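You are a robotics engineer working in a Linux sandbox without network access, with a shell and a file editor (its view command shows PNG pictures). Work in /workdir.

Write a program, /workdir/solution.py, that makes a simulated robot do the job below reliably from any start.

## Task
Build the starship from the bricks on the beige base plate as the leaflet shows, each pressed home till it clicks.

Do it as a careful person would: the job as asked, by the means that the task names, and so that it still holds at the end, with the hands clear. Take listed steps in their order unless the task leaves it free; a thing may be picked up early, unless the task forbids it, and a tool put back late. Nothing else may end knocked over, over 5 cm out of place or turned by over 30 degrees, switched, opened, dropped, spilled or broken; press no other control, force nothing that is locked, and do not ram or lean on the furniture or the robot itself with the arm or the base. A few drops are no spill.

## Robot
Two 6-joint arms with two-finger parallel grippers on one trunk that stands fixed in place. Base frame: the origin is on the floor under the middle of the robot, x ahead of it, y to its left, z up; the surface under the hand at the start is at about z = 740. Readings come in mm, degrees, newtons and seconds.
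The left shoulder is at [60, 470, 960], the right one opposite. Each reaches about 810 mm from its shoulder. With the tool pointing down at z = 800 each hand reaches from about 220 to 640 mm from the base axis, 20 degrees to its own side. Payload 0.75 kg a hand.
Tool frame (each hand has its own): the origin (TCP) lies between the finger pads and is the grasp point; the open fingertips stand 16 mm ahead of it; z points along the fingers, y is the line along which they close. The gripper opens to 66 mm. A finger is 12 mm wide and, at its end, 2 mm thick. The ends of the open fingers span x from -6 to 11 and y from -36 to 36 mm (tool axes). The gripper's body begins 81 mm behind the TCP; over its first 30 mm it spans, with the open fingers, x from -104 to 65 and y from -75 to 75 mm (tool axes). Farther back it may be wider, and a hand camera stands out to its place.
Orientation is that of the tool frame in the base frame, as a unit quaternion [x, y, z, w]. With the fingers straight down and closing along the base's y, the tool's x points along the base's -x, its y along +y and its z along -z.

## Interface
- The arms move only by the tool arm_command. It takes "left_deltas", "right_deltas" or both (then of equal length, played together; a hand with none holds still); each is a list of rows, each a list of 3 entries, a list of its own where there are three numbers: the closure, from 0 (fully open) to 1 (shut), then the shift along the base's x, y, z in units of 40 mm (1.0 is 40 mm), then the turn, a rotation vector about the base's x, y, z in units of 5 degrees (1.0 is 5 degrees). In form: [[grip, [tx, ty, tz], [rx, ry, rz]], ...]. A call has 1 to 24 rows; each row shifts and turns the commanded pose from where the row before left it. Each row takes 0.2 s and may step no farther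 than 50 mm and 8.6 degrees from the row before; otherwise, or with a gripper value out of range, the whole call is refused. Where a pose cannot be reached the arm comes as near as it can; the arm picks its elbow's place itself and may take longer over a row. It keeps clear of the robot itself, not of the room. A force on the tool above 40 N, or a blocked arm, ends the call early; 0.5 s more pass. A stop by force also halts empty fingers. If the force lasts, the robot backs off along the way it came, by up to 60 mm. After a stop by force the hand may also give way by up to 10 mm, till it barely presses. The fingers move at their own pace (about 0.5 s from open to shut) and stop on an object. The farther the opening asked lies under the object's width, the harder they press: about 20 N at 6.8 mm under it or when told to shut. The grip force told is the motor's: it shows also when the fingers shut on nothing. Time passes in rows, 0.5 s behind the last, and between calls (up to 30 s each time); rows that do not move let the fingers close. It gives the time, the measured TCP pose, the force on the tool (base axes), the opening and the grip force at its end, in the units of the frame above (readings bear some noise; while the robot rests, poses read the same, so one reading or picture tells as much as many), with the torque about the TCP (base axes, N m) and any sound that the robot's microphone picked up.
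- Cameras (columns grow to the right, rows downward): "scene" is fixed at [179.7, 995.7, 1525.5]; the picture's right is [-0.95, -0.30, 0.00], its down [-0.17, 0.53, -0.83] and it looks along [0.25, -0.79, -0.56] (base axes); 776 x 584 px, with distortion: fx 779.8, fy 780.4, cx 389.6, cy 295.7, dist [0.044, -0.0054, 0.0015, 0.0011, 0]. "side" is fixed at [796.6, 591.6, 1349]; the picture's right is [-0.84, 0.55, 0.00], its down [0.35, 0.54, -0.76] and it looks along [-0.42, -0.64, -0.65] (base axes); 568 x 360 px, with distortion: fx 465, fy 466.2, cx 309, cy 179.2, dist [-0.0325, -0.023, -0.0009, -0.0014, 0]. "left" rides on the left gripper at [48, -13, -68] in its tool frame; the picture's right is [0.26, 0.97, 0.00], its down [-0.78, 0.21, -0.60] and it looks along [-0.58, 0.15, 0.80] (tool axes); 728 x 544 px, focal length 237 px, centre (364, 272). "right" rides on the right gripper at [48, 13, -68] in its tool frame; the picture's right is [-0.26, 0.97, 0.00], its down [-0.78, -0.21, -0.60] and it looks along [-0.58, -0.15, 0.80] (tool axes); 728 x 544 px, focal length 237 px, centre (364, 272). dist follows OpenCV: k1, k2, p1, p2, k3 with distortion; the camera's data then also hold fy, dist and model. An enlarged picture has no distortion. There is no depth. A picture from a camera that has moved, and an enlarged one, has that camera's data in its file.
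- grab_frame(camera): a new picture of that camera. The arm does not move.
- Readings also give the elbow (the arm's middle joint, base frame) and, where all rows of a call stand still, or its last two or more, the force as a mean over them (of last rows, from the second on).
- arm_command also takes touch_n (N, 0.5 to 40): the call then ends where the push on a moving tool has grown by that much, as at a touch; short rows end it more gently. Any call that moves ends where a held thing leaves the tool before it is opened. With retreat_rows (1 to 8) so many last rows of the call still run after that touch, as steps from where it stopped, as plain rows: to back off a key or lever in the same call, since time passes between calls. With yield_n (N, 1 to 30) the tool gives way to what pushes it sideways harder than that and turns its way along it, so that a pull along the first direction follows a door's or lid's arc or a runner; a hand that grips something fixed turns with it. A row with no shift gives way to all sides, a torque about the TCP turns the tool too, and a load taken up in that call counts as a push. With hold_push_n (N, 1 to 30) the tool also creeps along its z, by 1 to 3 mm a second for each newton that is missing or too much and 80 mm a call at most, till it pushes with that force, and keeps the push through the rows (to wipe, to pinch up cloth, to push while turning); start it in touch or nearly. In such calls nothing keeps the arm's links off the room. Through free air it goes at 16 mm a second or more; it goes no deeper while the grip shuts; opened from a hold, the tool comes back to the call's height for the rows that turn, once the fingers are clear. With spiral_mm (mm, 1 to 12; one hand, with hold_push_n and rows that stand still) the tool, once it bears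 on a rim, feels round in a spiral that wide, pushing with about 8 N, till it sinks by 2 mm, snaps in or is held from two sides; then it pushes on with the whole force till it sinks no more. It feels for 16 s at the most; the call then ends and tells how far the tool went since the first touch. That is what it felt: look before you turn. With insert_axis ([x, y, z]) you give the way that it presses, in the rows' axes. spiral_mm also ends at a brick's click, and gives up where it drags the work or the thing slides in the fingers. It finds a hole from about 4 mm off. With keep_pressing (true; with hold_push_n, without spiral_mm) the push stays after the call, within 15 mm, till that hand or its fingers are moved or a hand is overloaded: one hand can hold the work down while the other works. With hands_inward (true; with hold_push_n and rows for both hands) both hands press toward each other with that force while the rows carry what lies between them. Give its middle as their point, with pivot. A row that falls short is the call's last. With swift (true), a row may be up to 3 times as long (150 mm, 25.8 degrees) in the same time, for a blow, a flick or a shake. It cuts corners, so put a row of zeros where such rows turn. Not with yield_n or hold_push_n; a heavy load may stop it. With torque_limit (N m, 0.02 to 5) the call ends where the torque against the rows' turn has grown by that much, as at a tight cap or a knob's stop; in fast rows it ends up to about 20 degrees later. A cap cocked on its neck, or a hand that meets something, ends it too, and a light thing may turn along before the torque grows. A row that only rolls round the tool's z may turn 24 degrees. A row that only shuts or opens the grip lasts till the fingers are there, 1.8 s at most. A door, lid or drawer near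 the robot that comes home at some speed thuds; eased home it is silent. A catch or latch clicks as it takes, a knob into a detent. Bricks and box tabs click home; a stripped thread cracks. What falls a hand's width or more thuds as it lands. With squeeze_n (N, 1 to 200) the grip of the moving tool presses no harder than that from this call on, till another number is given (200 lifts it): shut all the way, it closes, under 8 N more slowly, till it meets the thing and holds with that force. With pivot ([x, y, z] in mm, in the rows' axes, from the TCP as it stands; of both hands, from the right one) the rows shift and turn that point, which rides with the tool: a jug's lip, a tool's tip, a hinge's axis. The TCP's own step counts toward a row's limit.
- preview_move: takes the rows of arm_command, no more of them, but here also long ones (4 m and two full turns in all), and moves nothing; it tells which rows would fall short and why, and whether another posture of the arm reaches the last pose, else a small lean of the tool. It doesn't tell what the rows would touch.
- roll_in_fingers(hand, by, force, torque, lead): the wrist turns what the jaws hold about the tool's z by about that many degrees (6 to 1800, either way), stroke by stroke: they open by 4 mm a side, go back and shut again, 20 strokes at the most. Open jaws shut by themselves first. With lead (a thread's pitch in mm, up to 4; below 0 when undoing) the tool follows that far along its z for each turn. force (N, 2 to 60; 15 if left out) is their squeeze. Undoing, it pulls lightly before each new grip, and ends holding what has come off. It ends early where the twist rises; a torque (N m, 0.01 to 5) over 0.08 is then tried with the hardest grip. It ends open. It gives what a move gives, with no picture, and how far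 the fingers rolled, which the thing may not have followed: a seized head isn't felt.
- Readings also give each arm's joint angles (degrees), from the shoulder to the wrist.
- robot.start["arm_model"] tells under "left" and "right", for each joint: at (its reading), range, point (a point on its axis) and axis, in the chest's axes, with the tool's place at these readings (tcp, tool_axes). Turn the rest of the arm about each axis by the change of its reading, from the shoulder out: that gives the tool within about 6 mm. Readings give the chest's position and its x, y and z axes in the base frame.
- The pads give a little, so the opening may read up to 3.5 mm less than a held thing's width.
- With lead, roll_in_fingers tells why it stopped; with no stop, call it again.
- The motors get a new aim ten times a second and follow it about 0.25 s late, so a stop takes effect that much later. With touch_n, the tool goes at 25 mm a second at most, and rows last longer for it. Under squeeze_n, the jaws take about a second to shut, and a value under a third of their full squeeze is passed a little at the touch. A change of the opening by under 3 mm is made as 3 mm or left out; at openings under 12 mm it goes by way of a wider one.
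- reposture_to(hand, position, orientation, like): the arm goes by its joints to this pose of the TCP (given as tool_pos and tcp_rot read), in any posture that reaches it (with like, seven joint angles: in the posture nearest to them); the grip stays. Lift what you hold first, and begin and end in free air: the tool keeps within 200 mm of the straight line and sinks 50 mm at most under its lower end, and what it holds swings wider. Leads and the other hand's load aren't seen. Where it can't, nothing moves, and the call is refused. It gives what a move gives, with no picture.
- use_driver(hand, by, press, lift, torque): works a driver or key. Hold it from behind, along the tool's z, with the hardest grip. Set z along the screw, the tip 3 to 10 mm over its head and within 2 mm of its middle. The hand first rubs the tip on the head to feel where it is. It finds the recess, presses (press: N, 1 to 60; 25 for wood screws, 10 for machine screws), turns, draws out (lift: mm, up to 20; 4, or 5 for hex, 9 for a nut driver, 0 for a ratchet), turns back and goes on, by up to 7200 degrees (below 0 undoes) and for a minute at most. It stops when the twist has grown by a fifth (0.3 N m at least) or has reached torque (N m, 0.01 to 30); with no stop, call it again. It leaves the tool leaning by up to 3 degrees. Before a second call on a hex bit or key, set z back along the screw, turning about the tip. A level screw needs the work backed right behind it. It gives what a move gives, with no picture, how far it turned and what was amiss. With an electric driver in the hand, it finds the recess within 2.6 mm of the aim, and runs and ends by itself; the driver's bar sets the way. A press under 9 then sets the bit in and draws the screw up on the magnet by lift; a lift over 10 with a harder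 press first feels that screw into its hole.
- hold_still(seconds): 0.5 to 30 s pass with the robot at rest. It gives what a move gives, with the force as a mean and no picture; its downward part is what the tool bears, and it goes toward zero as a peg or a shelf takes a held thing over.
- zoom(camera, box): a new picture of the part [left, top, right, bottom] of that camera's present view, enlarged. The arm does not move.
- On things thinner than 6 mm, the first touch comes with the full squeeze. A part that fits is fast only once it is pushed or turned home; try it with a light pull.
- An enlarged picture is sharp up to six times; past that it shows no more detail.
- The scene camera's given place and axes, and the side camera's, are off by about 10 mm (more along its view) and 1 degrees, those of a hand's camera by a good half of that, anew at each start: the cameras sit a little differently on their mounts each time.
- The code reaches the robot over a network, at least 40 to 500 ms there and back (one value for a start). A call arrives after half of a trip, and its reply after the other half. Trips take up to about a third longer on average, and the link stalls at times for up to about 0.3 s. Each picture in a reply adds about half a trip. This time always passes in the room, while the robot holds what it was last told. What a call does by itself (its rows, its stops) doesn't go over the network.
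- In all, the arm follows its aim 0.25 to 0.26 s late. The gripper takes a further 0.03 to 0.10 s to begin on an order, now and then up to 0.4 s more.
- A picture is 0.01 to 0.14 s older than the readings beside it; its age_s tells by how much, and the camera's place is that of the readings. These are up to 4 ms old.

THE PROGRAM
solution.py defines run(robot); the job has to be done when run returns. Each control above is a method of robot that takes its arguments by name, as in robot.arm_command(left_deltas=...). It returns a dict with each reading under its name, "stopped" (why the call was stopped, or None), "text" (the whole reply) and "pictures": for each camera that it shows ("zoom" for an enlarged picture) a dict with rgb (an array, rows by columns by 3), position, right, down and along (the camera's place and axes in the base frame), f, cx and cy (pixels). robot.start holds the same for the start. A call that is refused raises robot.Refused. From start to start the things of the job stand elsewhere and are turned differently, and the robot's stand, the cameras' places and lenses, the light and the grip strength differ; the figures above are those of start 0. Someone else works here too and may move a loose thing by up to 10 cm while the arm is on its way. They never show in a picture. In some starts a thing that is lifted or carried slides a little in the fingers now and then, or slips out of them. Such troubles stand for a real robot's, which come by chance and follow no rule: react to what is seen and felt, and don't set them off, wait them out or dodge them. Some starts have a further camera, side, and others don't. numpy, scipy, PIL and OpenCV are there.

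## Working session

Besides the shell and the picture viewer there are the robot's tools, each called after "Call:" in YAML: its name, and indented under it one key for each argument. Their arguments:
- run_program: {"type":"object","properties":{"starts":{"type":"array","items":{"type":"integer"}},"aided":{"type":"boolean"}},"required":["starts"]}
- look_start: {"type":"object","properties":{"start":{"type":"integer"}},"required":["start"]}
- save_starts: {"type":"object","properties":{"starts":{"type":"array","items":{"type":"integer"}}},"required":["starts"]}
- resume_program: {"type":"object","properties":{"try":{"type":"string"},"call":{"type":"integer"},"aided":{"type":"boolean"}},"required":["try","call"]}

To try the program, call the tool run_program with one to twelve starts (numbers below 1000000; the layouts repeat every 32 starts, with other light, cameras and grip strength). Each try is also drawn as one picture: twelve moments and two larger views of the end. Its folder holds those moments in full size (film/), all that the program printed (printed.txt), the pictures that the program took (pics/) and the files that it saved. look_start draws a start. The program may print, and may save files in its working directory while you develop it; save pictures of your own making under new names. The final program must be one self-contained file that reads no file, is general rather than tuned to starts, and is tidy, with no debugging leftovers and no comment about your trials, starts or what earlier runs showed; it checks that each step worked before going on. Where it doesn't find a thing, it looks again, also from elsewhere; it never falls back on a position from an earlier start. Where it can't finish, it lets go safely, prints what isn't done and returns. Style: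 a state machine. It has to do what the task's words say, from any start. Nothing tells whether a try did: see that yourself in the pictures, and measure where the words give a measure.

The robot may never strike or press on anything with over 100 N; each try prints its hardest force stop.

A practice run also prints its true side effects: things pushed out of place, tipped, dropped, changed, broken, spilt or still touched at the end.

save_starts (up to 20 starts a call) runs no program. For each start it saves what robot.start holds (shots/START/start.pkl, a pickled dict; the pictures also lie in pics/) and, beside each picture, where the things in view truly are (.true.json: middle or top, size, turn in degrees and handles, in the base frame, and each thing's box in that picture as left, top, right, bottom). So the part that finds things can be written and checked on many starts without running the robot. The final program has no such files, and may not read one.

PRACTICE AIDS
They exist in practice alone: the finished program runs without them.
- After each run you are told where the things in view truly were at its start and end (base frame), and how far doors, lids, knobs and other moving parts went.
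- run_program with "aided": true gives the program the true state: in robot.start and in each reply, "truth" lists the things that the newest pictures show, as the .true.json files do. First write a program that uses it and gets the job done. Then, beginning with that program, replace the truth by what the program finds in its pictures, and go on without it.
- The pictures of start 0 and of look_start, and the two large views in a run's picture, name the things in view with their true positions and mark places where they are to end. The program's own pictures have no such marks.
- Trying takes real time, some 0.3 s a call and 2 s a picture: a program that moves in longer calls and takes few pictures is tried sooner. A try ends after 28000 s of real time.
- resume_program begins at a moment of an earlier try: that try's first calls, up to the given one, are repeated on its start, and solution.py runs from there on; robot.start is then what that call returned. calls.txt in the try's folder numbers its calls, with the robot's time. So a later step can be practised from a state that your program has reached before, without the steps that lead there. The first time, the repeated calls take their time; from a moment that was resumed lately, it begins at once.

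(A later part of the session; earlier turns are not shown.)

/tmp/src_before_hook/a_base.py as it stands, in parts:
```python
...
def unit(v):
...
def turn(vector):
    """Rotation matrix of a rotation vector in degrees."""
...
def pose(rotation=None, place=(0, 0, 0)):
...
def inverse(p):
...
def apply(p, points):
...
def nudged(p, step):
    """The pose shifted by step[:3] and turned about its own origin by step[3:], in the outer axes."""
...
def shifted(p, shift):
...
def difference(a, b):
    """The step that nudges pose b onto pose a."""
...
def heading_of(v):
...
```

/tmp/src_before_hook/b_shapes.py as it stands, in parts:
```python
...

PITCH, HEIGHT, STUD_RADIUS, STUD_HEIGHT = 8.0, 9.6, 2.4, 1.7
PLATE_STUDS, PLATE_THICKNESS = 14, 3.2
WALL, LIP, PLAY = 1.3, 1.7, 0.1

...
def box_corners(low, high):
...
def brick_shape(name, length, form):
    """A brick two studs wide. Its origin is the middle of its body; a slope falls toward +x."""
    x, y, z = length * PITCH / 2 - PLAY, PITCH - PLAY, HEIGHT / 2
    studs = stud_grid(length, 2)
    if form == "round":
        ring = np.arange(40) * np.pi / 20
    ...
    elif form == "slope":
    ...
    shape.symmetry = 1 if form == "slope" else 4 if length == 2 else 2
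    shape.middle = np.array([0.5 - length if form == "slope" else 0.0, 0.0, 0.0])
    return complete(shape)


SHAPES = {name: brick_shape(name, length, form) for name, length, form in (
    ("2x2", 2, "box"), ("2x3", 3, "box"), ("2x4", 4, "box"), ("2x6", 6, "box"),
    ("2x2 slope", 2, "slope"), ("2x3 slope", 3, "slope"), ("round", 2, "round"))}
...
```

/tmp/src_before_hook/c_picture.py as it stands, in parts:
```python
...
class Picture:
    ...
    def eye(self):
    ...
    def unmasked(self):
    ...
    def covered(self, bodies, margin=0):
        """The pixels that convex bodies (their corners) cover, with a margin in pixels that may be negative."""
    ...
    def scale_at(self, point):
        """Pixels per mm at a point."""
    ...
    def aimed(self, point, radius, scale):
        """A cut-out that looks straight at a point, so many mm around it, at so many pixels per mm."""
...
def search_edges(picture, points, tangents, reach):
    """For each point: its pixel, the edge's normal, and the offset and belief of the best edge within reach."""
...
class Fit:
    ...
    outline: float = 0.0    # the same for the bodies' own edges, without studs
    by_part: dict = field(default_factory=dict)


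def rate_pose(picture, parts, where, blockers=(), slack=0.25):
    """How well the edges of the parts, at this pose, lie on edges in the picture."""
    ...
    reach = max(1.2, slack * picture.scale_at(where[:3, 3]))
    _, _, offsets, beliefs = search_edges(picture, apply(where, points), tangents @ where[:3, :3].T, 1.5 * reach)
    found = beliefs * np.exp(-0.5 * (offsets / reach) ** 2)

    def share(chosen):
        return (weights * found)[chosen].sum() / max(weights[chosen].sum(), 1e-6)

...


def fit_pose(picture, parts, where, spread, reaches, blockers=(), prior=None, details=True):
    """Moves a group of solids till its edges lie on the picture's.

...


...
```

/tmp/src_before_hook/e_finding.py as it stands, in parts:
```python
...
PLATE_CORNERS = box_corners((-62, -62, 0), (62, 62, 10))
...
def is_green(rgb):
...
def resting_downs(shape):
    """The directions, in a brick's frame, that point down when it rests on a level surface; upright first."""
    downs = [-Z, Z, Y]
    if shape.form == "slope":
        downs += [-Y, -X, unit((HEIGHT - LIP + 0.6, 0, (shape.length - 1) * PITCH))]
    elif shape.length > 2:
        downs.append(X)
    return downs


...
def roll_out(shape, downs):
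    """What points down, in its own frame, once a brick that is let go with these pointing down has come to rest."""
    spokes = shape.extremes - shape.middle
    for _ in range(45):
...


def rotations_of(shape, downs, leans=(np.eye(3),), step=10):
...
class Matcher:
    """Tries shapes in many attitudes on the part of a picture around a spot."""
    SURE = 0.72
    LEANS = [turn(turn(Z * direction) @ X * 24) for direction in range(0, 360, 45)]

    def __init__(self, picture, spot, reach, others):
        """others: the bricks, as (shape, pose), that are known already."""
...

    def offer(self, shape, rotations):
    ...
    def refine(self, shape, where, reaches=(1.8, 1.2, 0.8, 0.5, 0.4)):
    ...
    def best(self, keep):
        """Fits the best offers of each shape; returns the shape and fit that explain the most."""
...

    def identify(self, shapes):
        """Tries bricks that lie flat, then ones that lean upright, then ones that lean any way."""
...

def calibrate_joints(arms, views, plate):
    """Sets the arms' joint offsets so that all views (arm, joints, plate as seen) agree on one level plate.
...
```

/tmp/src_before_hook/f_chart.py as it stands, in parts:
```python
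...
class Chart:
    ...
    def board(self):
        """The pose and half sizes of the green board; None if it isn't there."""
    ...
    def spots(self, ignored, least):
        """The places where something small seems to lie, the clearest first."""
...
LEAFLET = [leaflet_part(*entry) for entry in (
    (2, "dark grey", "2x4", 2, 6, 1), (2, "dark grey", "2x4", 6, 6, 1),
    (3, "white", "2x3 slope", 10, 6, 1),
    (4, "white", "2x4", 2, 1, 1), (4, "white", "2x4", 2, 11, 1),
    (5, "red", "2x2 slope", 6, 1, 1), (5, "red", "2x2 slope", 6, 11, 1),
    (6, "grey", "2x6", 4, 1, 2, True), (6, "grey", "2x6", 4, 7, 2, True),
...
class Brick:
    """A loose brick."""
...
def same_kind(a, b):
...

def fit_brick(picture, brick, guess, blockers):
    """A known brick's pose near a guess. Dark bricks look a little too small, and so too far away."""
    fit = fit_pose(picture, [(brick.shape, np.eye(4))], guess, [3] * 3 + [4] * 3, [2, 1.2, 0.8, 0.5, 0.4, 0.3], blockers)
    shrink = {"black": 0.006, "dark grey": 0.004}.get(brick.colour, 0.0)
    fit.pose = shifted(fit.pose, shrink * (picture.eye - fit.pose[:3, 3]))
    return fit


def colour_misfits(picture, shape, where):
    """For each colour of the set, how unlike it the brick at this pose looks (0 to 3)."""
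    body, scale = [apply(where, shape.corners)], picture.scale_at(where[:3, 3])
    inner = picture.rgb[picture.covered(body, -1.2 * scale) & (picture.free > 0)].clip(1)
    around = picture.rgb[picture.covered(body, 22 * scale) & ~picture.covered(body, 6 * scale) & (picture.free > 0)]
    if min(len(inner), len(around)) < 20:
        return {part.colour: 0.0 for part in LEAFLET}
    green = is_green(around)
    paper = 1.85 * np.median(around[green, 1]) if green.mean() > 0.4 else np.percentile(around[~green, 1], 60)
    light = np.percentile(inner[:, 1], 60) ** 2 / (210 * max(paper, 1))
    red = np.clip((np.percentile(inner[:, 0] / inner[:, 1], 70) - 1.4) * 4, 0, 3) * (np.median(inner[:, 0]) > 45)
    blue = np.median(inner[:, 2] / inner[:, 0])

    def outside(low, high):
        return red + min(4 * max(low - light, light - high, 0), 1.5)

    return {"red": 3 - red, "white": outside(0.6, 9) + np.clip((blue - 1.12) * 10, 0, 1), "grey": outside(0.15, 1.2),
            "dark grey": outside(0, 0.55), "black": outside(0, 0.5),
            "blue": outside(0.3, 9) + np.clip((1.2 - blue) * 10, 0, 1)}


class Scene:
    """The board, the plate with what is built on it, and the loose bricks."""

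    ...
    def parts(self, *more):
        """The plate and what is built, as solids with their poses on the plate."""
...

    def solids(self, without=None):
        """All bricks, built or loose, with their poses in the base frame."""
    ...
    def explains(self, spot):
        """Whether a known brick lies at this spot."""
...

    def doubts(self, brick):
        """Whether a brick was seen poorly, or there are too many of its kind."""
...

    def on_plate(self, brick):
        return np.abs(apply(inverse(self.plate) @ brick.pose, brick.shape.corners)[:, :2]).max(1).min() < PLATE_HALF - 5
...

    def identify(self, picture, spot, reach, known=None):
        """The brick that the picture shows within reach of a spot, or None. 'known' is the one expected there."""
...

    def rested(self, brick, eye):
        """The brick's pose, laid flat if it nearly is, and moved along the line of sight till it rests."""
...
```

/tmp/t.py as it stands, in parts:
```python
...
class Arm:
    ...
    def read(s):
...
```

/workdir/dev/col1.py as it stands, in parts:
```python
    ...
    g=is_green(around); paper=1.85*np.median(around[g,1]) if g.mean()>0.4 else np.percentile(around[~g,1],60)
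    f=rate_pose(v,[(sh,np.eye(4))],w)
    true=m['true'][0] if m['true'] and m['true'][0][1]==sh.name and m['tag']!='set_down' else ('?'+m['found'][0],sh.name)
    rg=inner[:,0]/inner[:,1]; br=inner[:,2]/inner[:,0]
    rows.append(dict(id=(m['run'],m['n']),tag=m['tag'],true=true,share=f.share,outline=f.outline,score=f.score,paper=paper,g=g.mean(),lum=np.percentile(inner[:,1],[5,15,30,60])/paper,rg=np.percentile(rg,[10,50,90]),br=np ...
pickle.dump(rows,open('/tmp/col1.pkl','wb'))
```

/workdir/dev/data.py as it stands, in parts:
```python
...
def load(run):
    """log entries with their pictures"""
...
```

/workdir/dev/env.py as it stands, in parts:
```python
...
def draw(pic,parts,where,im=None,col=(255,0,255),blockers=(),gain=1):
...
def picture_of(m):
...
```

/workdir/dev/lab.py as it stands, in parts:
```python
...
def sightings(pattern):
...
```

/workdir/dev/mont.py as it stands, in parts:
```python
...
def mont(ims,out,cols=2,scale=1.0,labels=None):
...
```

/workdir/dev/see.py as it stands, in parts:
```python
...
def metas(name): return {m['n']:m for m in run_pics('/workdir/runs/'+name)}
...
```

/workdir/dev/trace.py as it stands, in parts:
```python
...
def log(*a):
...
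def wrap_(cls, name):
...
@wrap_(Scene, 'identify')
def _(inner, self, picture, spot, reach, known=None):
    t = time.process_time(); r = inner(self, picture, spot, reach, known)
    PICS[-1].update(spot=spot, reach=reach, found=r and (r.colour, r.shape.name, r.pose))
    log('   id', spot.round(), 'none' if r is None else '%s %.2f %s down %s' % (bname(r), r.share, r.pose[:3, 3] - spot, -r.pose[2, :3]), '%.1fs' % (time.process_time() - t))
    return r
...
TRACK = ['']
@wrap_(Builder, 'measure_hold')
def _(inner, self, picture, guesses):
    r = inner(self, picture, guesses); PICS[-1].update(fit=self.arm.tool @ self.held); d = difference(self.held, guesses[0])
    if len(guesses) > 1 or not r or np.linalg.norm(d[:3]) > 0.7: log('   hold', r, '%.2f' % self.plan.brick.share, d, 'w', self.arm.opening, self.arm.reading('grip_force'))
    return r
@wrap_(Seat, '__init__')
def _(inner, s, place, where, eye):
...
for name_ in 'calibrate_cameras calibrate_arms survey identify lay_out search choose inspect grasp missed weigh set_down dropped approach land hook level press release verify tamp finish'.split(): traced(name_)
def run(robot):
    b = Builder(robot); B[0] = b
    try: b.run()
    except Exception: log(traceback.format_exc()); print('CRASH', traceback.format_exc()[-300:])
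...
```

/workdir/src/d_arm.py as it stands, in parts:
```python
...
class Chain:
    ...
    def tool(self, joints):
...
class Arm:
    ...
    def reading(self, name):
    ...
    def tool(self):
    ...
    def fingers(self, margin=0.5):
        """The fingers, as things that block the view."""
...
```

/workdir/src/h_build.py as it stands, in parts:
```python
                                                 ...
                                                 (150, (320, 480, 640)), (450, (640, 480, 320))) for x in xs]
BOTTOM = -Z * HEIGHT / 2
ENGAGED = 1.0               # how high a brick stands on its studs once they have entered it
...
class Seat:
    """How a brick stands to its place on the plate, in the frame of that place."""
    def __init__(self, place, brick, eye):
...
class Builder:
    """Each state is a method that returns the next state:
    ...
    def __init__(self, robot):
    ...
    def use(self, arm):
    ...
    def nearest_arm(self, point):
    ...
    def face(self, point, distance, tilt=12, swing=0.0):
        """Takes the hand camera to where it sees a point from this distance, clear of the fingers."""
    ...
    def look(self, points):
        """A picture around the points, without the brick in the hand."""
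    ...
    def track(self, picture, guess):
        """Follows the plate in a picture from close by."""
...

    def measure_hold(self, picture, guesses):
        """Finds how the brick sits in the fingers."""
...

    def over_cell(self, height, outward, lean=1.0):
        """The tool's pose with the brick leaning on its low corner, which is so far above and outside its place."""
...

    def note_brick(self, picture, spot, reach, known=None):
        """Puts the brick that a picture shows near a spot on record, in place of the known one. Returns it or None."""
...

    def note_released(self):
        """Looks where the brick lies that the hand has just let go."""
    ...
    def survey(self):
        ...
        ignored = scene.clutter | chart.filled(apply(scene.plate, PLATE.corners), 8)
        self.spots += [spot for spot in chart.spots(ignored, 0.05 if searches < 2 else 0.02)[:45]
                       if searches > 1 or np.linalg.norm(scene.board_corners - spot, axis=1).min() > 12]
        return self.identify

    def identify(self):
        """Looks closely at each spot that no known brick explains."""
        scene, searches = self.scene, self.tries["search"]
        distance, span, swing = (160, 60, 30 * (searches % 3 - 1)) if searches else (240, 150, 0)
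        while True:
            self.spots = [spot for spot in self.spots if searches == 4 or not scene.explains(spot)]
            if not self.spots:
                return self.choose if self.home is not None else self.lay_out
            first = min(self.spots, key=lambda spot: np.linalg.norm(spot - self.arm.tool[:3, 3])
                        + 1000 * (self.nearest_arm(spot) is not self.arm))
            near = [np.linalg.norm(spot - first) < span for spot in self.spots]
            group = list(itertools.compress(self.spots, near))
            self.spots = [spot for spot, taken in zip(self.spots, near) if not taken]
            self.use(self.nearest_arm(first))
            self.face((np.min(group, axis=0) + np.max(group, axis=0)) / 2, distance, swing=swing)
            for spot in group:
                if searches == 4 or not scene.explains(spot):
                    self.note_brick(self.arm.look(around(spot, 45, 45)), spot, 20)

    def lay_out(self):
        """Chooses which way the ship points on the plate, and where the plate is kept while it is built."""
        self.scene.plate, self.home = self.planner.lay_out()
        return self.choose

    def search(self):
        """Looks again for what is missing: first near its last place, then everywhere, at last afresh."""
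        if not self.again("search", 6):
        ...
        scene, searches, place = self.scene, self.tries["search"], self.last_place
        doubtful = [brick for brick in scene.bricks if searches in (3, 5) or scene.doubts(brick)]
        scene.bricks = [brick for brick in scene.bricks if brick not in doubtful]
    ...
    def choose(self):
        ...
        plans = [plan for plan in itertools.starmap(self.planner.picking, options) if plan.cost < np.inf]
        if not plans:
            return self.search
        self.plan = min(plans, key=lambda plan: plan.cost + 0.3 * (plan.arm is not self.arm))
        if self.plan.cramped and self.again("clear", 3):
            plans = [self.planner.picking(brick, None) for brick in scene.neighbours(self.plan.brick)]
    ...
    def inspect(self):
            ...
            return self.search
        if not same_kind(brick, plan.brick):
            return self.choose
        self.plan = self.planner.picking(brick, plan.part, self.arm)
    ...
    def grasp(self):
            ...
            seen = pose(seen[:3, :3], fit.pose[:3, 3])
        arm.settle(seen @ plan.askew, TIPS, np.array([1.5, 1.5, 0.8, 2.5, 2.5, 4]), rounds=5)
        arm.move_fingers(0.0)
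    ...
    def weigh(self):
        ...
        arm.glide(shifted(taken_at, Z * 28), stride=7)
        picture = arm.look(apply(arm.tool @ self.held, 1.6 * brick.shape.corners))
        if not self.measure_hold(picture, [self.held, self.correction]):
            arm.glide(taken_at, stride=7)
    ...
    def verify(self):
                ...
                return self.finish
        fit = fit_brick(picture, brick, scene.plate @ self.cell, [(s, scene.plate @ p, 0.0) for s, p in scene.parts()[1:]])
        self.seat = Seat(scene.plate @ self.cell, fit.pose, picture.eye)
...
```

```bash
cd /workdir; sed -i 's/^WALL, LIP, PLAY = 1.3, 1.7, 0.1/WALL, LIP, PLAY = 1.3, 3.2, 0.1/' src/a_base.py src/b_shapes.py; grep -n "LIP" src/*.py; cd dev; cat > geo1.py <<'E'
from lab import *
import env
S={}
for pat in ('022*','027*'):
    for m in sightings(pat):
        if m.get('found') and (m['true'] and m['true'][0][1]==m['found'][1] or m['tag']=='set_down'):
            sh=SHAPES[m['found'][1]]; p=picture_of(m); w=m['found'][2]
            key=sh.name+(' up' if w[2,2]>0.95 else ' over' if w[2,2]<-0.95 else ' other')+(' dark' if m['found'][0] in('black','dark grey') else '')
            if len(S.setdefault(key,[]))<12: S[key].append((p.aimed(w[:3,3],32,p.scale_at(w[:3,3])),w,sh))
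def score(key):
    sh=S[key][0][2]; s=brick_shape(sh.name,sh.length,sh.form)
    F=[fit_pose(v,[(s,np.eye(4))],w,[3]*3+[4]*3,[0.8,0.4,0.3]) for v,w,c in S[key]]
    return np.mean([rate_pose(v,[(s,np.eye(4))],f.pose,slack=0.1).share for f,(v,w,c) in zip(F,S[key])])
G=env.__dict__
for key in ('2x4 up','2x4 up dark','round up dark','2x6 up','2x4 over dark'):
    if key not in S: continue
    print(key,len(S[key]))
    for name,vals in (('STUD_RADIUS',(2.2,2.3,2.4,2.5,2.6)),('STUD_HEIGHT',(1.5,1.7,1.9,2.1)),('PLAY',(0,0.1,0.2,0.3)),('HEIGHT',(9.2,9.4,9.6,9.8)),('WALL',(1.1,1.3,1.5,1.7))):
        if (name=='WALL')!=('over' in key): continue
        old=G[name]; out=[]
        for v in vals: G[name]=v; out.append('%.1f:%.3f'%(v,score(key)))
        G[name]=old; print('   ',name,' '.join(out))
E
python3 geo1.py
```

```text
src/b_shapes.py:8:WALL, LIP, PLAY = 1.3, 3.2, 0.1
src/b_shapes.py:124:        profile = [(-x, -z), (x, -z), (x, LIP - z), (PITCH - x - PLAY, z), (-x, z)]
src/e_finding.py:28:    return cv2.getStructuringElement(cv2.MORPH_ELLIPSE, (int(diameter) | 1,) * 2)
src/e_finding.py:123:        downs += [-Y, -X, unit((HEIGHT - LIP + 0.6, 0, (shape.length - 1) * PITCH))]
src/g_plan.py:10:SET_DOWN, FLIP, TOUCHING, HOPELESS = 7.0, 14.0, 20.0, 100.0
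src/g_plan.py:93:    return flips[:, 2:-2], FLIP * np.maximum(risk, flips[:, 2:-2]) + 0.1 * np.maximum(fall - 3, 0)
2x4 up 12
    STUD_RADIUS 2.2:0.827 2.3:0.859 2.4:0.856 2.5:0.815 2.6:0.771
    STUD_HEIGHT 1.5:0.845 1.7:0.856 1.9:0.852 2.1:0.842
    PLAY 0.0:0.841 0.1:0.856 0.2:0.839 0.3:0.806
    HEIGHT 9.2:0.855 9.4:0.857 9.6:0.856 9.8:0.854
2x4 up dark 12
    STUD_RADIUS 2.2:0.735 2.3:0.743 2.4:0.733 2.5:0.706 2.6:0.668
    STUD_HEIGHT 1.5:0.724 1.7:0.733 1.9:0.733 2.1:0.727
    PLAY 0.0:0.729 0.1:0.733 0.2:0.727 0.3:0.711
    HEIGHT 9.2:0.732 9.4:0.734 9.6:0.733 9.8:0.730
round up dark 12
    STUD_RADIUS 2.2:0.785 2.3:0.794 2.4:0.781 2.5:0.755 2.6:0.727
    STUD_HEIGHT 1.5:0.773 1.7:0.781 1.9:0.781 2.1:0.780
    PLAY 0.0:0.783 0.1:0.781 0.2:0.776 0.3:0.768
    HEIGHT 9.2:0.779 9.4:0.781 9.6:0.781 9.8:0.780
2x6 up 12
    STUD_RADIUS 2.2:0.877 2.3:0.882 2.4:0.857 2.5:0.816 2.6:0.765
    STUD_HEIGHT 1.5:0.837 1.7:0.857 1.9:0.866 2.1:0.866
    PLAY 0.0:0.851 0.1:0.857 0.2:0.844 0.3:0.814
    HEIGHT 9.2:0.857 9.4:0.859 9.6:0.857 9.8:0.853
2x4 over dark 5
    WALL 1.1:0.708 1.3:0.775 1.5:0.814 1.7:0.809
```

```bash
cd /workdir; python3 - <<'E'
import re
def sub(path, old, new):
    s=open(path).read(); assert s.count(old)==1,(path,old,s.count(old)); open(path,'w').write(s.replace(old,new))
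sub('src/b_shapes.py','PITCH, HEIGHT, STUD_RADIUS, STUD_HEIGHT = 8.0, 9.6, 2.4, 1.7','PITCH, HEIGHT, STUD_RADIUS, STUD_HEIGHT = 8.0, 9.6, 2.35, 1.7')
sub('src/b_shapes.py','WALL, LIP, PLAY = 1.3, 3.2, 0.1','WALL, LIP, PLAY = 1.55, 3.2, 0.1')
sub('src/b_shapes.py','''    shape.middle = np.array([0.5 - length if form == "slope" else 0.0, 0.0, 0.0])
''','''    shape.middle = X * (1.0 - length) * (form == "slope")
    shape.mass_centre = shape.middle + Z * (0.5 if form == "slope" else 1.7)
''')
sub('src/e_finding.py','''    downs = [-Z, Z, Y]
    if shape.form == "slope":
        downs += [-Y, -X, unit((HEIGHT - LIP + 0.6, 0, (shape.length - 1) * PITCH))]
    elif shape.length > 2:
        downs.append(X)
    return downs
''','''    if shape.form == "slope":
        return [-Z, Y, -Y, -X, unit((HEIGHT - LIP + STUD_HEIGHT, 0, (shape.length - 1) * PITCH + 1.5))]
    return [-Z, Z, Y] + [X] * (shape.length > 2)
''')
sub('src/e_finding.py','spokes = shape.extremes - shape.middle','spokes = shape.extremes - shape.mass_centre')
E
cat > /workdir/dev/ed.py <<'E'
def sub(path, old, new):
    path = '/workdir/' + path; s = open(path).read(); assert s.count(old) == 1, (path, old, s.count(old)); open(path, 'w').write(s.replace(old, new))
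def between(path, first, last, new):
    """replace from the line starting with first up to (not including) the line starting with last"""
    path = '/workdir/' + path; s = open(path).read(); assert s.count(first) == 1, (first, s.count(first)); a = s.index(first); b = s.index(last, a + 1) if last else len(s)
    open(path, 'w').write(s[:a] + new + s[b:])
E
cd dev; python3 - <<'E'
s=open('col1.py').read()
s=s.replace("rows.append(dict(","rows.append(dict(light=np.percentile(inner[:,1],(10,30,50)).mean()/paper,foreign=((is_green(inner)|(inner[:,2]<0.8*inner[:,1])&(rg<1.6))&(inner[:,1]>0.45*paper)).mean(),r85=np.percentile(rg,85),b70=np.percentile(br,70),")
s=s.replace("f=rate_pose(v,[(sh,np.eye(4))],w)","f=fit_pose(v,[(sh,np.eye(4))],w,[3]*3+[4]*3,[1,0.5,0.4])")
open('col1.py','w').write(s)
E
python3 col1.py; python3 - <<'E'
import pickle,numpy as np
np.set_printoptions(precision=2,suppress=True,linewidth=200)
R=pickle.load(open('/tmp/col1.pkl','rb'))
for c in sorted({r['true'][0] for r in R}):
    S=[r for r in R if r['true'][0]==c]; print(c,len(S),' | '.join(k+' '+str(np.percentile([r[k] for r in S],[0,5,50,95,100]).round(2)) for k in ('light','foreign','r85','b70')))
E
cat > col3.py <<'E'
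from see import *
R=pickle.load(open('/tmp/col1.pkl','rb'))
def tile(r):
    m=metas(r['id'][0])[r['id'][1]]; p=picture_of(m); w=m['found'][2]; v=p.unmasked().aimed(w[:3,3],30,2.4)
    return draw(v,[(SHAPES[m['found'][1]],np.eye(4))],w)
S=[r for r in R if r['true'][0][0]=='?' and r['tag']=='identify' and r['foreign']<0.3 and r['true'][0] not in('?red','?blue')]
S.sort(key=lambda r:-r['share'])
mont([tile(r) for r in S[:40]],'/tmp/v.png',10,1,['%.2f %.2f %.2f'%(r['share'],r['outline'],r['foreign']) for r in S[:40]])
E
python3 col3.py
```

```text
?black 5 light [0.27 0.31 0.46 0.67 0.7 ] | foreign [0.   0.   0.   0.91 0.98] | r85 [0.78 0.83 1.15 1.41 1.45] | b70 [0.61 0.64 0.8  2.5  2.89]
?blue 7 light [0.42 0.43 0.67 0.84 0.85] | foreign [0. 0. 0. 0. 0.] | r85 [0.77 0.77 0.83 0.84 0.84] | b70 [1.44 1.45 1.6  2.46 2.53]
?dark grey 111 light [0.05 0.23 0.34 0.44 0.8 ] | foreign [0.   0.   0.01 0.09 1.  ] | r85 [0.93 0.96 1.02 1.16 1.34] | b70 [0.45 0.64 1.04 1.4  3.44]
?grey 65 light [0.33 0.48 0.88 1.12 1.48] | foreign [0.   0.   0.79 1.   1.  ] | r85 [0.98 0.99 1.15 1.3  1.47] | b70 [0.45 0.52 0.69 1.04 1.24]
?red 13 light [0.04 0.06 0.2  0.28 0.29] | foreign [0. 0. 0. 0. 0.] | r85 [ 3.27  3.36  4.33 63.89 64.57] | b70 [0.13 0.14 0.23 0.62 0.66]
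?white 43 light [0.23 0.56 0.83 1.07 1.08] | foreign [0.   0.   0.   0.98 1.  ] | r85 [0.97 0.98 1.03 1.16 1.58] | b70 [0.51 0.6  0.92 1.09 1.13]
black 21 light [0.15 0.16 0.26 0.38 0.42] | foreign [0. 0. 0. 0. 0.] | r85 [0.98 0.98 1.1  1.22 1.3 ] | b70 [0.62 0.69 0.91 1.23 1.67]
dark grey 29 light [0.15 0.15 0.32 0.53 0.6 ] | foreign [0.   0.   0.   0.05 0.18] | r85 [0.97 0.98 1.07 1.34 1.43] | b70 [0.38 0.55 0.96 1.66 2.07]
grey 28 light [0.17 0.18 0.52 0.63 0.68] | foreign [0.   0.   0.   0.01 0.02] | r85 [0.97 0.97 1.01 1.06 1.07] | b70 [0.9  0.93 0.99 1.43 1.45]
red 21 light [0.1  0.1  0.21 0.38 0.66] | foreign [0.   0.   0.   0.   0.01] | r85 [ 2.78  3.09  4.08  6.38 49.59] | b70 [0.13 0.14 0.33 0.81 0.91]
white 53 light [0.71 0.76 0.91 1.12 1.25] | foreign [0.   0.   0.   0.01 0.07] | r85 [0.98 0.99 1.02 1.08 1.09] | b70 [0.87 0.87 0.95 1.03 1.04]
```

View /tmp/v.png

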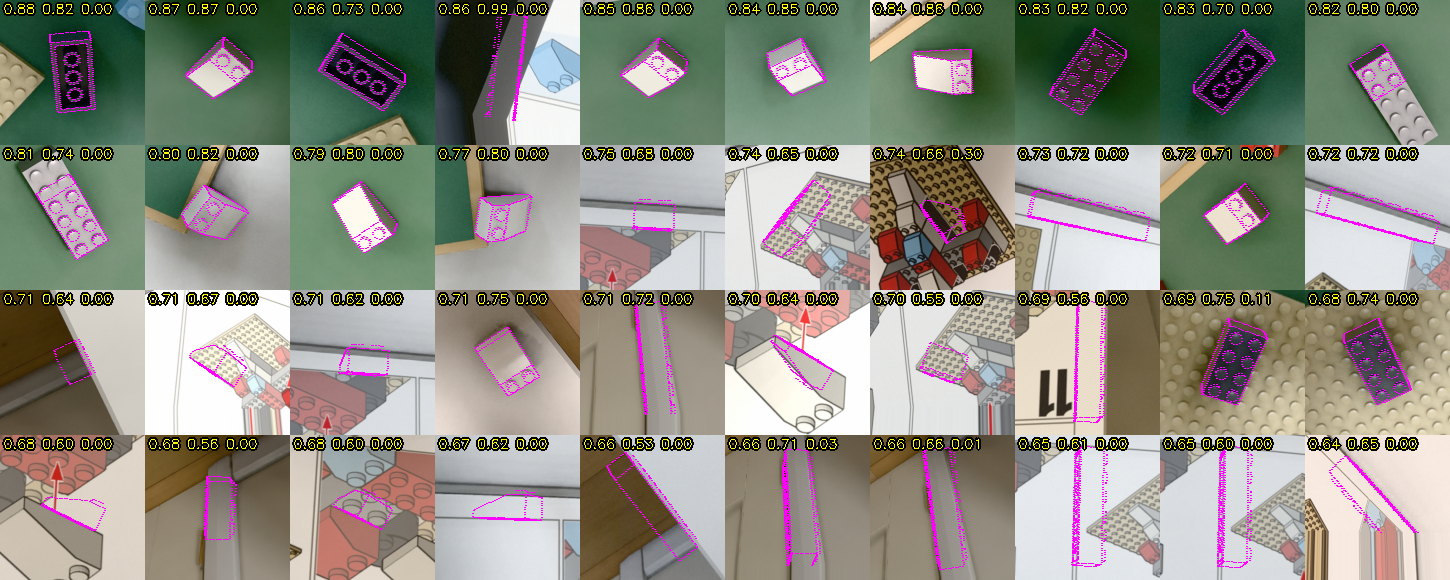

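```bash
cd /workdir/dev; python3 - <<'E'
from ed import *
sub('src/c_picture.py','''    by_part: dict = field(default_factory=dict)
''','''    weakest: float = 0.0    # the same for those of the outline's edges that run in the worst direction
    by_part: dict = field(default_factory=dict)
''')
sub('src/c_picture.py','''    _, _, offsets, beliefs = search_edges(picture, apply(where, points), tangents @ where[:3, :3].T, 1.5 * reach)''',
'''    _, normals, offsets, beliefs = search_edges(picture, apply(where, points), tangents @ where[:3, :3].T, 1.5 * reach)''')
between('src/c_picture.py','''    def share(chosen):''','''def fit_pose(''','''    def share(counted):
        return (weights * counted) @ found / max(weights @ counted, 1e-6)

    weakest = min(share(~detail * (normals @ (np.cos(a), np.sin(a))) ** 6) for a in np.arange(8) * np.pi / 8)
    by_part = {k: (share(owner == k), weights @ (owner == k)) for k in np.unique(owner)}
    return Fit(where, weights @ (found - 0.5), share(owner >= 0), share(~detail), weakest, by_part)


''')
E
grep -n "by_part" ../src/*.py; python3 - <<'E'
s=open('/workdir/dev/col1.py').read()
s=s.replace("rows.append(dict(","rows.append(dict(weakest=f.weakest,")
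open('/workdir/dev/col1.py','w').write(s)
E
python3 col1.py; python3 - <<'E'
import pickle,numpy as np
np.set_printoptions(precision=2,suppress=True,linewidth=200)
R=pickle.load(open('/tmp/col1.pkl','rb'))
for c in sorted({r['true'][0] for r in R}):
    S=[r for r in R if r['true'][0]==c]; print(c,len(S),' | '.join(k+' '+str(np.percentile([r[k] for r in S],[0,5,25,50,75,95,100]).round(2)) for k in ('share','weakest')))
S=[r for r in R if r['true'][0][0]=='?' and r['tag']=='identify' and r['foreign']<0.3 and r['true'][0] not in('?red','?blue')]
S.sort(key=lambda r:-r['share']); print(np.array([r['weakest'] for r in S[:40]]).reshape(4,10))
E
```

```text
../src/c_picture.py:171:    by_part: dict = field(default_factory=dict)
../src/c_picture.py:187:    by_part = {k: (share(owner == k), weights @ (owner == k)) for k in np.unique(owner)}
../src/c_picture.py:188:    return Fit(where, weights @ (found - 0.5), share(owner >= 0), share(~detail), weakest, by_part)
?black 5 share [0.53 0.53 0.55 0.58 0.71 0.8  0.82] | weakest [0.14 0.2  0.43 0.46 0.51 0.65 0.68]
?blue 7 share [0.82 0.82 0.85 0.89 0.92 0.96 0.97] | weakest [0.72 0.76 0.85 0.88 0.89 0.93 0.94]
?dark grey 111 share [0.54 0.61 0.7  0.73 0.76 0.83 0.88] | weakest [0.17 0.52 0.6  0.65 0.73 0.79 0.88]
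?grey 65 share [0.38 0.55 0.6  0.63 0.66 0.71 0.86] | weakest [0.   0.02 0.07 0.27 0.42 0.57 0.99]
?red 13 share [0.82 0.83 0.86 0.87 0.9  0.94 0.99] | weakest [0.74 0.77 0.79 0.83 0.88 0.92 0.98]
?white 43 share [0.38 0.5  0.65 0.71 0.8  0.87 0.96] | weakest [0.01 0.02 0.26 0.47 0.71 0.93 0.99]
black 21 share [0.68 0.7  0.78 0.8  0.85 0.88 0.9 ] | weakest [0.5  0.64 0.72 0.76 0.83 0.92 0.96]
dark grey 29 share [0.74 0.77 0.8  0.84 0.88 0.9  0.94] | weakest [0.35 0.55 0.77 0.82 0.89 0.96 0.98]
grey 28 share [0.73 0.77 0.85 0.88 0.9  0.91 0.91] | weakest [0.58 0.61 0.75 0.85 0.91 0.97 0.98]
red 21 share [0.81 0.82 0.85 0.9  0.92 0.93 0.94] | weakest [0.63 0.74 0.8  0.89 0.91 0.94 0.95]
white 53 share [0.6  0.73 0.81 0.84 0.87 0.91 0.94] | weakest [0.52 0.6  0.74 0.85 0.9  0.96 0.99]
[[0.79 0.75 0.71 0.99 0.74 0.75 0.69 0.78 0.66 0.68]
 [0.44 0.74 0.57 0.65 0.02 0.44 0.49 0.07 0.66 0.02]
 [0.51 0.51 0.02 0.6  0.   0.24 0.53 0.07 0.63 0.73]
 [0.2  0.01 0.44 0.01 0.51 0.02 0.1  0.3  0.27 0.01]]
```

```bash
cd /workdir/dev; python3 - <<'E'
from ed import *
between('src/e_finding.py','''    SURE = 0.72''','''    def __init__(self, picture, spot''','''    LEANS = [turn(turn(Z * direction) @ X * angle) for angle, step in ((17, 45), (33, 30)) for direction in range(0, 360, step)]

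''')
between('src/e_finding.py','''    def identify(self, shapes):''','''def calibrate_joints''','''    def search(self, leaning):
        """Tries all bricks lying flat; if need be then the given ones leaning, first upright and then any way up."""
        for shapes, downs, leans, keep in ((SHAPES.values(), slice(None), [np.eye(3)], 4),
                                           (leaning, slice(1), self.LEANS, 8), (leaning, slice(1, None), self.LEANS, 12)):
            for shape in shapes:
                self.offer(shape, rotations_of(shape, resting_downs(shape)[downs], leans, 10 if keep < 12 else 15))
            shape, fit = self.best(keep)
            if fit.sure or fit.share < 0.3 or not leaning:
                break
        return shape, fit


''')
sub('src/c_picture.py','''    by_part: dict = field(default_factory=dict)
''','''    by_part: dict = field(default_factory=dict)

    @property
    def sure(self):
        return self.share > 0.7 and self.weakest > 0.56
''')
between('src/f_chart.py','''def fit_brick(''','''class Scene:''','''def fit_brick(picture, brick, guess, blockers):
    """A known brick's pose near a guess. Dark bricks look a little too small, and so too far away."""
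    fit = fit_pose(picture, [(brick.shape, np.eye(4))], guess, [3] * 3 + [4] * 3, [2, 1.2, 0.8, 0.5, 0.4, 0.3], blockers)
    shrink = {"black": 0.03, "dark grey": 0.022}.get(brick.colour, 0.0) / picture.scale_at(guess[:3, 3])
    fit.pose = shifted(fit.pose, shrink * (picture.eye - fit.pose[:3, 3]))
    return fit


def colour_misfits(picture, shape, where):
    """For each colour of the set, how unlike it the brick at this pose looks (3 is wholly unlike).
    The lamp's glare may whiten most of a brick, so its darker and stronger colours count."""
    body, scale = [apply(where, shape.corners)], picture.scale_at(where[:3, 3])
    inner = picture.rgb[picture.covered(body, -0.7 * scale) & (picture.free > 0)].clip(1)
    around = picture.rgb[picture.covered(body, 22 * scale) & ~picture.covered(body, 6 * scale) & (picture.free > 0)]
    if min(len(inner), len(around)) < 20:
        return {part.colour: 3.0 for part in LEAFLET}
    board, (r, g, b) = is_green(around), inner.T
    paper = 1.85 * np.median(around[board, 1]) if board.mean() > 0.4 else np.percentile(around[~board, 1], 60)
    light = np.percentile(g, (10, 30, 50)).mean() / max(paper, 1)
    red = np.clip((np.percentile(r / g, 85) - 1.6) * 3, 0, 3) * (np.median(r) > 45)
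    blue = np.clip((np.percentile(b / r, 70) - 1.1) * 4, 0, 1)
    ground = 8 * ((is_green(inner) | (b < 0.8 * g) & (r < 1.6 * g)) & (g > 0.45 * paper)).mean()

    def outside(low, high):
        return ground + red + min(4 * max(low - light, light - high, 0), 1.5)

    return {"red": ground + 3 - red, "white": outside(0.72, 9) + blue, "grey": outside(0.15, 0.9),
            "dark grey": outside(0, 0.6), "black": outside(0, 0.55), "blue": outside(0.35, 9) + 1 - blue}


''')
between('src/f_chart.py','''    def doubts(self, brick):''','''    def on_plate(''','''    def surplus(self, kind):
        """How many more bricks of a kind are on record than are still to be built."""
        needed = sum(same_kind(kind, part) for part in LEAFLET if part not in self.built)
        return sum(same_kind(kind, brick) for brick in self.bricks) - needed

    def missing(self):
        return list(dict.fromkeys(part.shape for part in LEAFLET if self.surplus(part) < 0))

''')
between('src/f_chart.py','''    def identify(self, picture, spot''','''    def rested(''','''    def identify(self, picture, spot, reach, known=None, leaning=()):
        """The brick that the picture shows within reach of a spot, or None. 'known' is the one expected there;
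        'leaning' are the shapes that are worth a search in all attitudes."""
        matcher = Matcher(picture, spot, reach, self.solids(known))
        if known is not None:
            matcher.refine(known.shape, known.pose, (3.0, 1.8, 1.2, 0.8, 0.5, 0.4))
        shape, fit = matcher.search(leaning)
        misfits = colour_misfits(matcher.fine, shape, fit.pose)
        kind = max(LEAFLET, key=lambda part: matcher.fits[part.shape].score - 8 * misfits[part.colour])
        fit, colour = matcher.fits[kind.shape], kind.colour
        if fit.share < 0.58 or fit.weakest < 0.35 or misfits[colour] > 2.5 or not (fit.sure or kind.shape in leaning):
            return None
        if known is not None and known.shape is kind.shape and colour == "white":
            colour = known.colour
        return Brick(colour, kind.shape, fit.pose, fit.share)

''')
H='src/h_build.py'
between(H,'''    def measure_hold(''','''    def over_cell(''','''    def measure_hold(self, guesses=(), blockers=()):
        """Finds from a close-up how the brick sits in the fingers; without guesses, whether it has slid in them."""
        arm, brick = self.arm, self.plan.brick
        picture = arm.look(apply(arm.tool @ self.held, 1.5 * brick.shape.corners)).unmasked()
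        blockers, starts = [*arm.fingers(0.8), *blockers], guesses or [self.held]
        before = rate_pose(picture, [(brick.shape, np.eye(4))], arm.tool @ self.held, blockers)
        steps = [np.zeros(6)] + [sign * step for step in np.diag([2.5, 0, 2.5, 0, 8, 0])[[0, 2, 4]] for sign in (1, -1)]
        fit = Fit(before.pose)
        for step, start in itertools.product(steps, starts):
            fit = max(fit, fit_brick(picture, brick, arm.tool @ nudged(start, step), blockers), key=lambda f: f.score)
            if not guesses and fit.share > brick.share - 0.08:
                break
        if fit.share > 0.4 and (guesses or fit.share > before.share + 0.04):
            self.held, brick.share = inverse(arm.tool) @ fit.pose, fit.share
        return fit.share > 0.4

    def watch(self, wide=False):
        """Measures the held brick against its place on the plate."""
        arm, scene, guess = self.arm, self.scene, self.scene.plate
        if self.touched_at is not None:
            guess = shifted(guess, (apply(arm.tool @ self.held, BOTTOM) - self.touched_at) * (0.5, 0.5, 0))
        near = pose(turn(Z * heading_of(-arm.tool[:3, 0])), apply(guess @ self.cell, BOTTOM))
        region = apply(guess, PLATE_CORNERS) if wide else apply(near, box_corners((-55, -48, 0), (25, 48, 0)))
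        picture = self.look(region)
        seen = self.track(picture, guess) & self.measure_hold(blockers=scene.blockers())
        self.seat = Seat(scene.plate @ self.cell, arm.tool @ self.held, picture.eye)
        self.touched_at = apply(arm.tool @ self.held, BOTTOM) if self.seat.height < 8 else None
        return seen

''')
sub('src/f_chart.py','''    def solids(self, without=None):''','''    def blockers(self):
        """What is built, as things that block the view."""
        return [(part.shape, self.plate @ part.cell, 0.3) for part in self.built]

    def solids(self, without=None):''')
sub(H,'''[(s, scene.plate @ p, 0.0) for s, p in scene.parts()[1:]])''','''scene.blockers())''')
sub(H,'''        picture = arm.look(apply(arm.tool @ self.held, 1.6 * brick.shape.corners))
        if not self.measure_hold(picture, [self.held, self.correction]):''','''        if not self.measure_hold([self.held, self.correction]):''')
between(H,'''    def note_brick(''','''    def note_released(''','''    def note_brick(self, picture, spot, reach, known=None, leaning=()):
        """Puts the brick that a picture shows near a spot on record, in place of the known one. Returns it or None."""
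        scene = self.scene
        brick = scene.identify(picture, spot, reach, known, leaning if known is None else [known.shape])
        if known in scene.bricks:
            scene.bricks.remove(known)
        if brick is None:
            self.last_place = spot
            return None
        if known is not None:
            brick.moves, brick.failed = known.moves, known.failed
        seen, brick.pose = brick.pose, scene.rested(brick, picture.eye)
        self.correction = seen[:3, 3] - brick.pose[:3, 3]
        scene.bricks.append(brick)
        return brick

''')
sub(H,'''        self.spots += [spot for spot in chart.spots(ignored, 0.05 if searches < 2 else 0.02)[:45]
                       if searches > 1 or np.linalg.norm(scene.board_corners - spot, axis=1).min() > 12]
''','''        self.spots += [spot for spot in chart.spots(ignored, 0.05 if searches < 2 else 0.02)[:45]
                       if np.linalg.norm(spot - self.nearest_arm(spot).chain.shoulder) < FARTHEST]
''')
sub(H,'''BOTTOM = -Z''','''FARTHEST = 780.0            # from a shoulder, that a brick can be taken
BOTTOM = -Z''')
between(H,'''    def identify(self):''','''    def lay_out(''','''    def identify(self):
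        """Looks closely at each spot that no known brick explains; what is still missing is sought at the unclear ones."""
        scene, searches, unclear = self.scene, self.tries["search"], []
        distance, span, swing = (170, 70, 30 * (searches % 3 - 1)) if searches else (240, 150, 0)

        def open_question(spot):
            return searches == 4 or not scene.explains(spot)

        while spots := list(filter(open_question, self.spots)):
            first = min(spots, key=lambda spot: np.linalg.norm(spot - self.arm.tool[:3, 3])
                        + 1000 * (self.nearest_arm(spot) is not self.arm))
            group = [spot for spot in spots if np.linalg.norm(spot - first) < span]
            self.spots = [spot for spot in spots if np.linalg.norm(spot - first) >= span]
            self.use(self.nearest_arm(first))
            self.face((np.min(group, axis=0) + np.max(group, axis=0)) / 2, distance, swing=swing)
            for spot in filter(open_question, group):
                picture = self.arm.look(around(spot, 45, 45))
                if self.note_brick(picture, spot, 20) is None:
                    unclear.append((picture, spot))
        missing = scene.missing()
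        for picture, spot in unclear:
            if missing and open_question(spot):
                self.note_brick(picture, spot, 20, leaning=missing)
        return self.choose if self.home is not None else self.lay_out

''')
sub(H,'''if searches in (3, 5) or scene.doubts(brick)]''','''if searches in (3, 5) or scene.surplus(brick) > 0]''')
sub(H,'''        if not plans:
            return self.search
        self.plan = min(plans, key=lambda plan: plan.cost + 0.3 * (plan.arm is not self.arm))
''','''        if not plans or scene.surplus(plans[0].brick) > 0 and self.tries["search"] < 1:
            return self.search
        self.plan = min(plans, key=lambda plan: plan.cost + 0.3 * (plan.arm is not self.arm) + 30 * max(0.75 - plan.brick.share, 0))
''')
sub(H,'''        if not same_kind(brick, plan.brick):
''','''        if not same_kind(brick, plan.brick) or self.scene.on_plate(brick) != self.scene.on_plate(plan.brick):
''')
sub(H,'''np.array([1.5, 1.5, 0.8, 2.5, 2.5, 4]), rounds=5)''','''np.array([2.0, 2.0, 0.9, 3, 3, 5]), rounds=5)''')

sub('dev/trace.py','''def _(inner, self, picture, spot, reach, known=None):
    t = time.process_time(); r = inner(self, picture, spot, reach, known)
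    PICS[-1].update(spot=spot, reach=reach, found=r and (r.colour, r.shape.name, r.pose))
    log('   id', spot.round(),''','''def _(inner, self, picture, spot, reach, known=None, leaning=()):
    t = time.process_time(); r = inner(self, picture, spot, reach, known, leaning); m = next(m for m in PICS[::-1] if m['camera'] is picture.camera and m['centre'][0] == picture.centre[0] and m['focal'] == picture.focal)
    m.update(spot=spot, reach=reach, found=r and (r.colour, r.shape.name, r.pose))
    log('   id', m['n'], spot.round(),''')
between('dev/trace.py','''@wrap_(Builder, 'measure_hold')''','''@wrap_(Seat''','''@wrap_(Builder, 'measure_hold')
def _(inner, self, guesses=(), blockers=()):
    old = self.held; r = inner(self, guesses, blockers); PICS[-1].update(fit=self.arm.tool @ self.held); d = difference(self.held, old)
    if guesses or not r or np.abs(d).max() > 0: log('   hold', r, '%.2f' % self.plan.brick.share, d, 'y %.2f' % self.held[1, 3], 'w', self.arm.opening, self.arm.reading('grip_force'))
    return r
''')
sub('dev/trace.py','''def run(robot):
    b = Builder(robot); B[0] = b
''','''import builtins
def print(*a):
    if str(a[0]).startswith('Not done'): STATS['not done'] += 1
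    else: builtins.print(*a)
def run(robot):
    b = Builder(robot); B[0] = b
''')
E
cat dry.py | head -80
```

```text
import pickle,os,sys,types
os.chdir('/tmp'); src=open('/workdir/solution.py').read(); m=types.ModuleType('s'); sys.modules['s']=m; exec(compile(src,'s','exec'),m.__dict__); globals().update({k:v for k,v in m.__dict__.items() if k[:2]!='__'})
st=pickle.load(open('/workdir/shots/6/start.pkl','rb'))
class R:
    start=st; t=0
    def arm_command(self,**k): R.t+=3; return dict(st,stopped=None,time=R.t)
b=Builder(R()); B[0]=b; b.scene.plate=pose(None,(460,0,752.2)); b.cell=LEAFLET[0].cell; b.held=inverse(pose(tool_rotation(0),(0,0,14)))
b.plan=Plan(b.arm,Brick('white',SHAPES['2x4'],np.eye(4)),LEAFLET[0],None,None,0,0,False)
Builder.watch=lambda s,wide=False:True
```

```bash
cd /workdir/dev; python3 - <<'E'
from ed import *
H='src/h_build.py'
sub(H,'''        scene, searches, unclear = self.scene, self.tries["search"], []
''','''        scene, searches = self.scene, self.tries["search"]
        spots, self.spots, unclear = self.spots, [], []
''')
sub(H,'''list(filter(open_question, self.spots)):''','''list(filter(open_question, spots)):''')
sub(H,'''            self.spots = [spot for spot in spots if np''','''            spots = [spot for spot in spots if np''')
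E
grep -v "text\|started" ../runs/027_start7/log.txt | awk -F'[][]' '$2>=165 && $2<=226' | cut -c1-170
```

```text
[165]    hold True 0.77 [1.4 0.  0.8 0.3 0.3 0. ] w 14.8 20.8
[165] APPROACH t=333 cost 4.5
[165]    corners [(1, -1)] tilt 10 heading 0 bearing 45 J [48. 57. 54. -7. 62. 50.] away [1. 0.]
[167]    approach out [1.52 1.33] h 21.63 rot [9.3 6.9 0.2]  b 0.67 pl 0.72 0.93 [ 1.4  0.3 -0.1 -0.1] Fz 1.4
[167] LAND t=337 
[170]    land     out [1.86 1.19] h 0.58 rot [ 9.1  6.8 -0. ]  b 0.66 pl 0.76 0.91 [-0.  -0.3 -0.2  0. ] Fz 5.9
[171]       slide meant [-2.8 -2.1] got [-1.6  0.2  0. ] joints [ 11 -12  21  -7  12  -3]
[172]    hook     out [1.35 0.90] h 0.42 rot [8.6 6.3 0.1]  b 0.65 pl 0.76 0.91 [-0.8  0.5  0.  -0.1] Fz 7.2
[173]       slide meant [-2.2 -1.8] got [-2.1  0.7  0. ] joints [  9 -19  35  -1  16 -11]
[174]    hook     out [1.13 0.54] h 0.30 rot [8.3 6.  0.3]  b 0.65 pl 0.76 0.92 [-1.6  1.   0.  -0. ] Fz 5.0
[175]       slide meant [-2.  -1.4] got [-4.9 -1.4 -0.1] joints [ 44 -27  52  -4   9  -5]
[176]    hook     out [0.75 -0.06] h 0.07 rot [7.7 6.2 0.3]  b 0.58 pl 0.75 0.92 [-4.5 -0.7 -0.   0.3] Fz 3.6
[177]       slide meant [-1.6 -0.9] got [-3.5 -0.7 -1. ] joints [28 -3 22  0 19  7]
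[178]    hook     out [0.65 -0.25] h -0.32 rot [7.3 4.9 0.2]  b 0.60 pl 0.76 0.92 [-3.2 -0.4 -0.2  0.2] Fz 3.9
[179]       slide meant [-1.6 -0.9] got [-0.8  0.2  0. ] joints [ 6 -2  2 -6 16  0]
[180]    hook     out [0.51 -0.19] h -0.20 rot [6.7 4.8 0.3]  b 0.58 pl 0.76 0.91 [-0.7  0.2  0.2  0. ] Fz 6.5
[180] LAND t=358 
[184]    land     out [0.51 -0.10] h -0.03 rot [ 8.8  6.8 -0.2]  b 0.62 pl 0.76 0.90 [ 1.7  2.2 -0.   0. ] Fz 6.4
[185]       slide meant [-1.4 -0.9] got [-0.7  0.6  0. ] joints [  3   1  -6 -12  31   5]
[186]    hook     out [0.49 -0.18] h 0.03 rot [9.  6.9 0. ]  b 0.60 pl 0.76 0.89 [-0.7  0.6  0.  -0.1] Fz 4.0
[187]       slide meant [-1.4 -0.9] got [-1.4  0.9  0. ] joints [  7   0  -6 -17  50   4]
[188]    hook     out [0.40 -0.17] h 0.04 rot [8.3 7.4 0.3]  b 0.59 pl 0.76 0.89 [-1.4  0.9  0.1 -0. ] Fz 4.8
[189]       slide meant [-1.3 -0.9] got [-2.3 -0.2 -0.2] joints [15  1 -1  1 39 -2]
[190]    hook     out [0.49 -0.20] h -0.13 rot [8.3 7.4 0.1]  b 0.63 pl 0.76 0.89 [-2.3 -0.1 -0.2  0.2] Fz 5.5
[191]       slide meant [-1.4 -0.9] got [-1.   0.7  0.1] joints [  2  13 -33  -9  69   0]
[192]    hook     out [0.55 -0.11] h -0.14 rot [7.6 7.4 0.2]  b 0.60 pl 0.76 0.89 [-0.9  0.7  0.1 -0.1] Fz 4.0
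[193]       slide meant [-1.5 -0.9] got [-1.3  0.8 -0.2] joints [  5  12 -26 -11  65  -8]
[194]    hook     out [0.61 -0.24] h -0.24 rot [7.6 7.7 0.4]  b 0.63 pl 0.76 0.91 [-1.3  0.8 -0.2  0.1] Fz 4.0
[194] LAND t=376 
[198]    hold True 0.65 [ 0.5  0.  -0.7  0.  -1.3 -0. ] w 14.8 21.1
[198]    land     out [0.98 0.29] h 0.87 rot [9.2 5.8 0.3]  b 0.65 pl 0.76 0.88 [ 0.9  0.1  0.3 -0.3] Fz 0.7
[199]       slide meant [-1.9 -1.2] got [-1.4 -1.1  0.2] joints [18  0 -7 -7 16  0]
[200]    hook     out [0.44 -0.11] h 0.09 rot [9.  7.4 0.3]  b 0.62 pl 0.76 0.88 [-0.8 -0.6  0.2  0.2] Fz 3.1
[201]       slide meant [-1.3 -0.9] got [-0.5  0.4 -0.6] joints [  4  -4  19  -9 -11   8]
[202]    hook     out [0.57 -0.16] h -0.10 rot [8.9 7.  0.2]  b 0.62 pl 0.76 0.88 [-0.5  0.4 -0.5  0. ] Fz 4.3
[203]       slide meant [-1.5 -0.9] got [-1.4  0.3 -1. ] joints [  3   0  18   9   2 -11]
[204]    hook     out [0.25 -0.20] h 0.27 rot [8.1 3.  0.2]  b 0.56 pl 0.76 0.88 [-0.8  0.6  0.2 -0.1] Fz 3.8
[206]    level    out [0.39 -0.13] h 0.48 rot [ 1.  -0.1  0. ] mid h 0.55 mis 0.19 b 0.52 pl 0.76 0.95 [ 0.1 -0.6  0.  -0.1] Fz 4.7
[207]    push 15 F [0.8, 0.5, 11.7]
[209]    hold True 0.49 [ 0.2  0.1 -0.9 -1.7  0.2  0.2] w 14.8 21.0
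[209]    press    out [0.08 -0.21] h 0.31 rot [2.3 0.3 0.1] mid h 0.57 mis 0.24 b 0.49 pl 0.75 0.95 [-1.   1.2 -0.2 -0.2] Fz 11.7
[210]    push 22 F [2.1, 1.9, 17.3]
[212]    hold True 0.51 [-0.6 -0.1 -0.5  2.   0.4  0. ] w 14.8 20.9
[212]    press    out [0.54 0.00] h -0.77 rot [ 0.1  0.7 -0. ] mid h -0.59 mis 0.30 b 0.51 pl 0.76 0.93 [-1.   1.1 -0.  -0.1] Fz 17.4
[213]    push 2 F [6.8, 6.6, 3.6]
[213] RELEASE t=403 
[216]    verify   out [0.16 0.04] h -0.57 rot [-0.3  1.1 -0.1] mid h -0.35 mis 0.30 b 0.51 pl 0.74 0.97 [-0.2  0.   0.4  0.1] Fz -3.1
[216] TAMP t=406 
[220]    settle True 2 [ 0.5 -0.3  0.3 -0.4 -0.2  0. ]
[222]      HEARD click
[222]    push 24 F [1.2, 1.2, 19.7]
[223]    push 0 F [-4.5, -4.6, 1.1]
[226]    verify   out [0.29 0.06] h -0.81 rot [ 0.3  0.5 -0. ] mid h -0.68 mis 0.30 b 0.51 pl 0.74 0.96 [ 0.1  0.  -0.2  0. ] Fz -2.4
[226] CHOOSE t=419 built 2, loose 23 drift [-19.9 -10.9  -2.4]
[226] INSPECT t=419 white 2x3 slope for 3 at [ 523. -234.  754.]: right cost 7.2 tilt -10 heading 32 twist 0 opening 24
```

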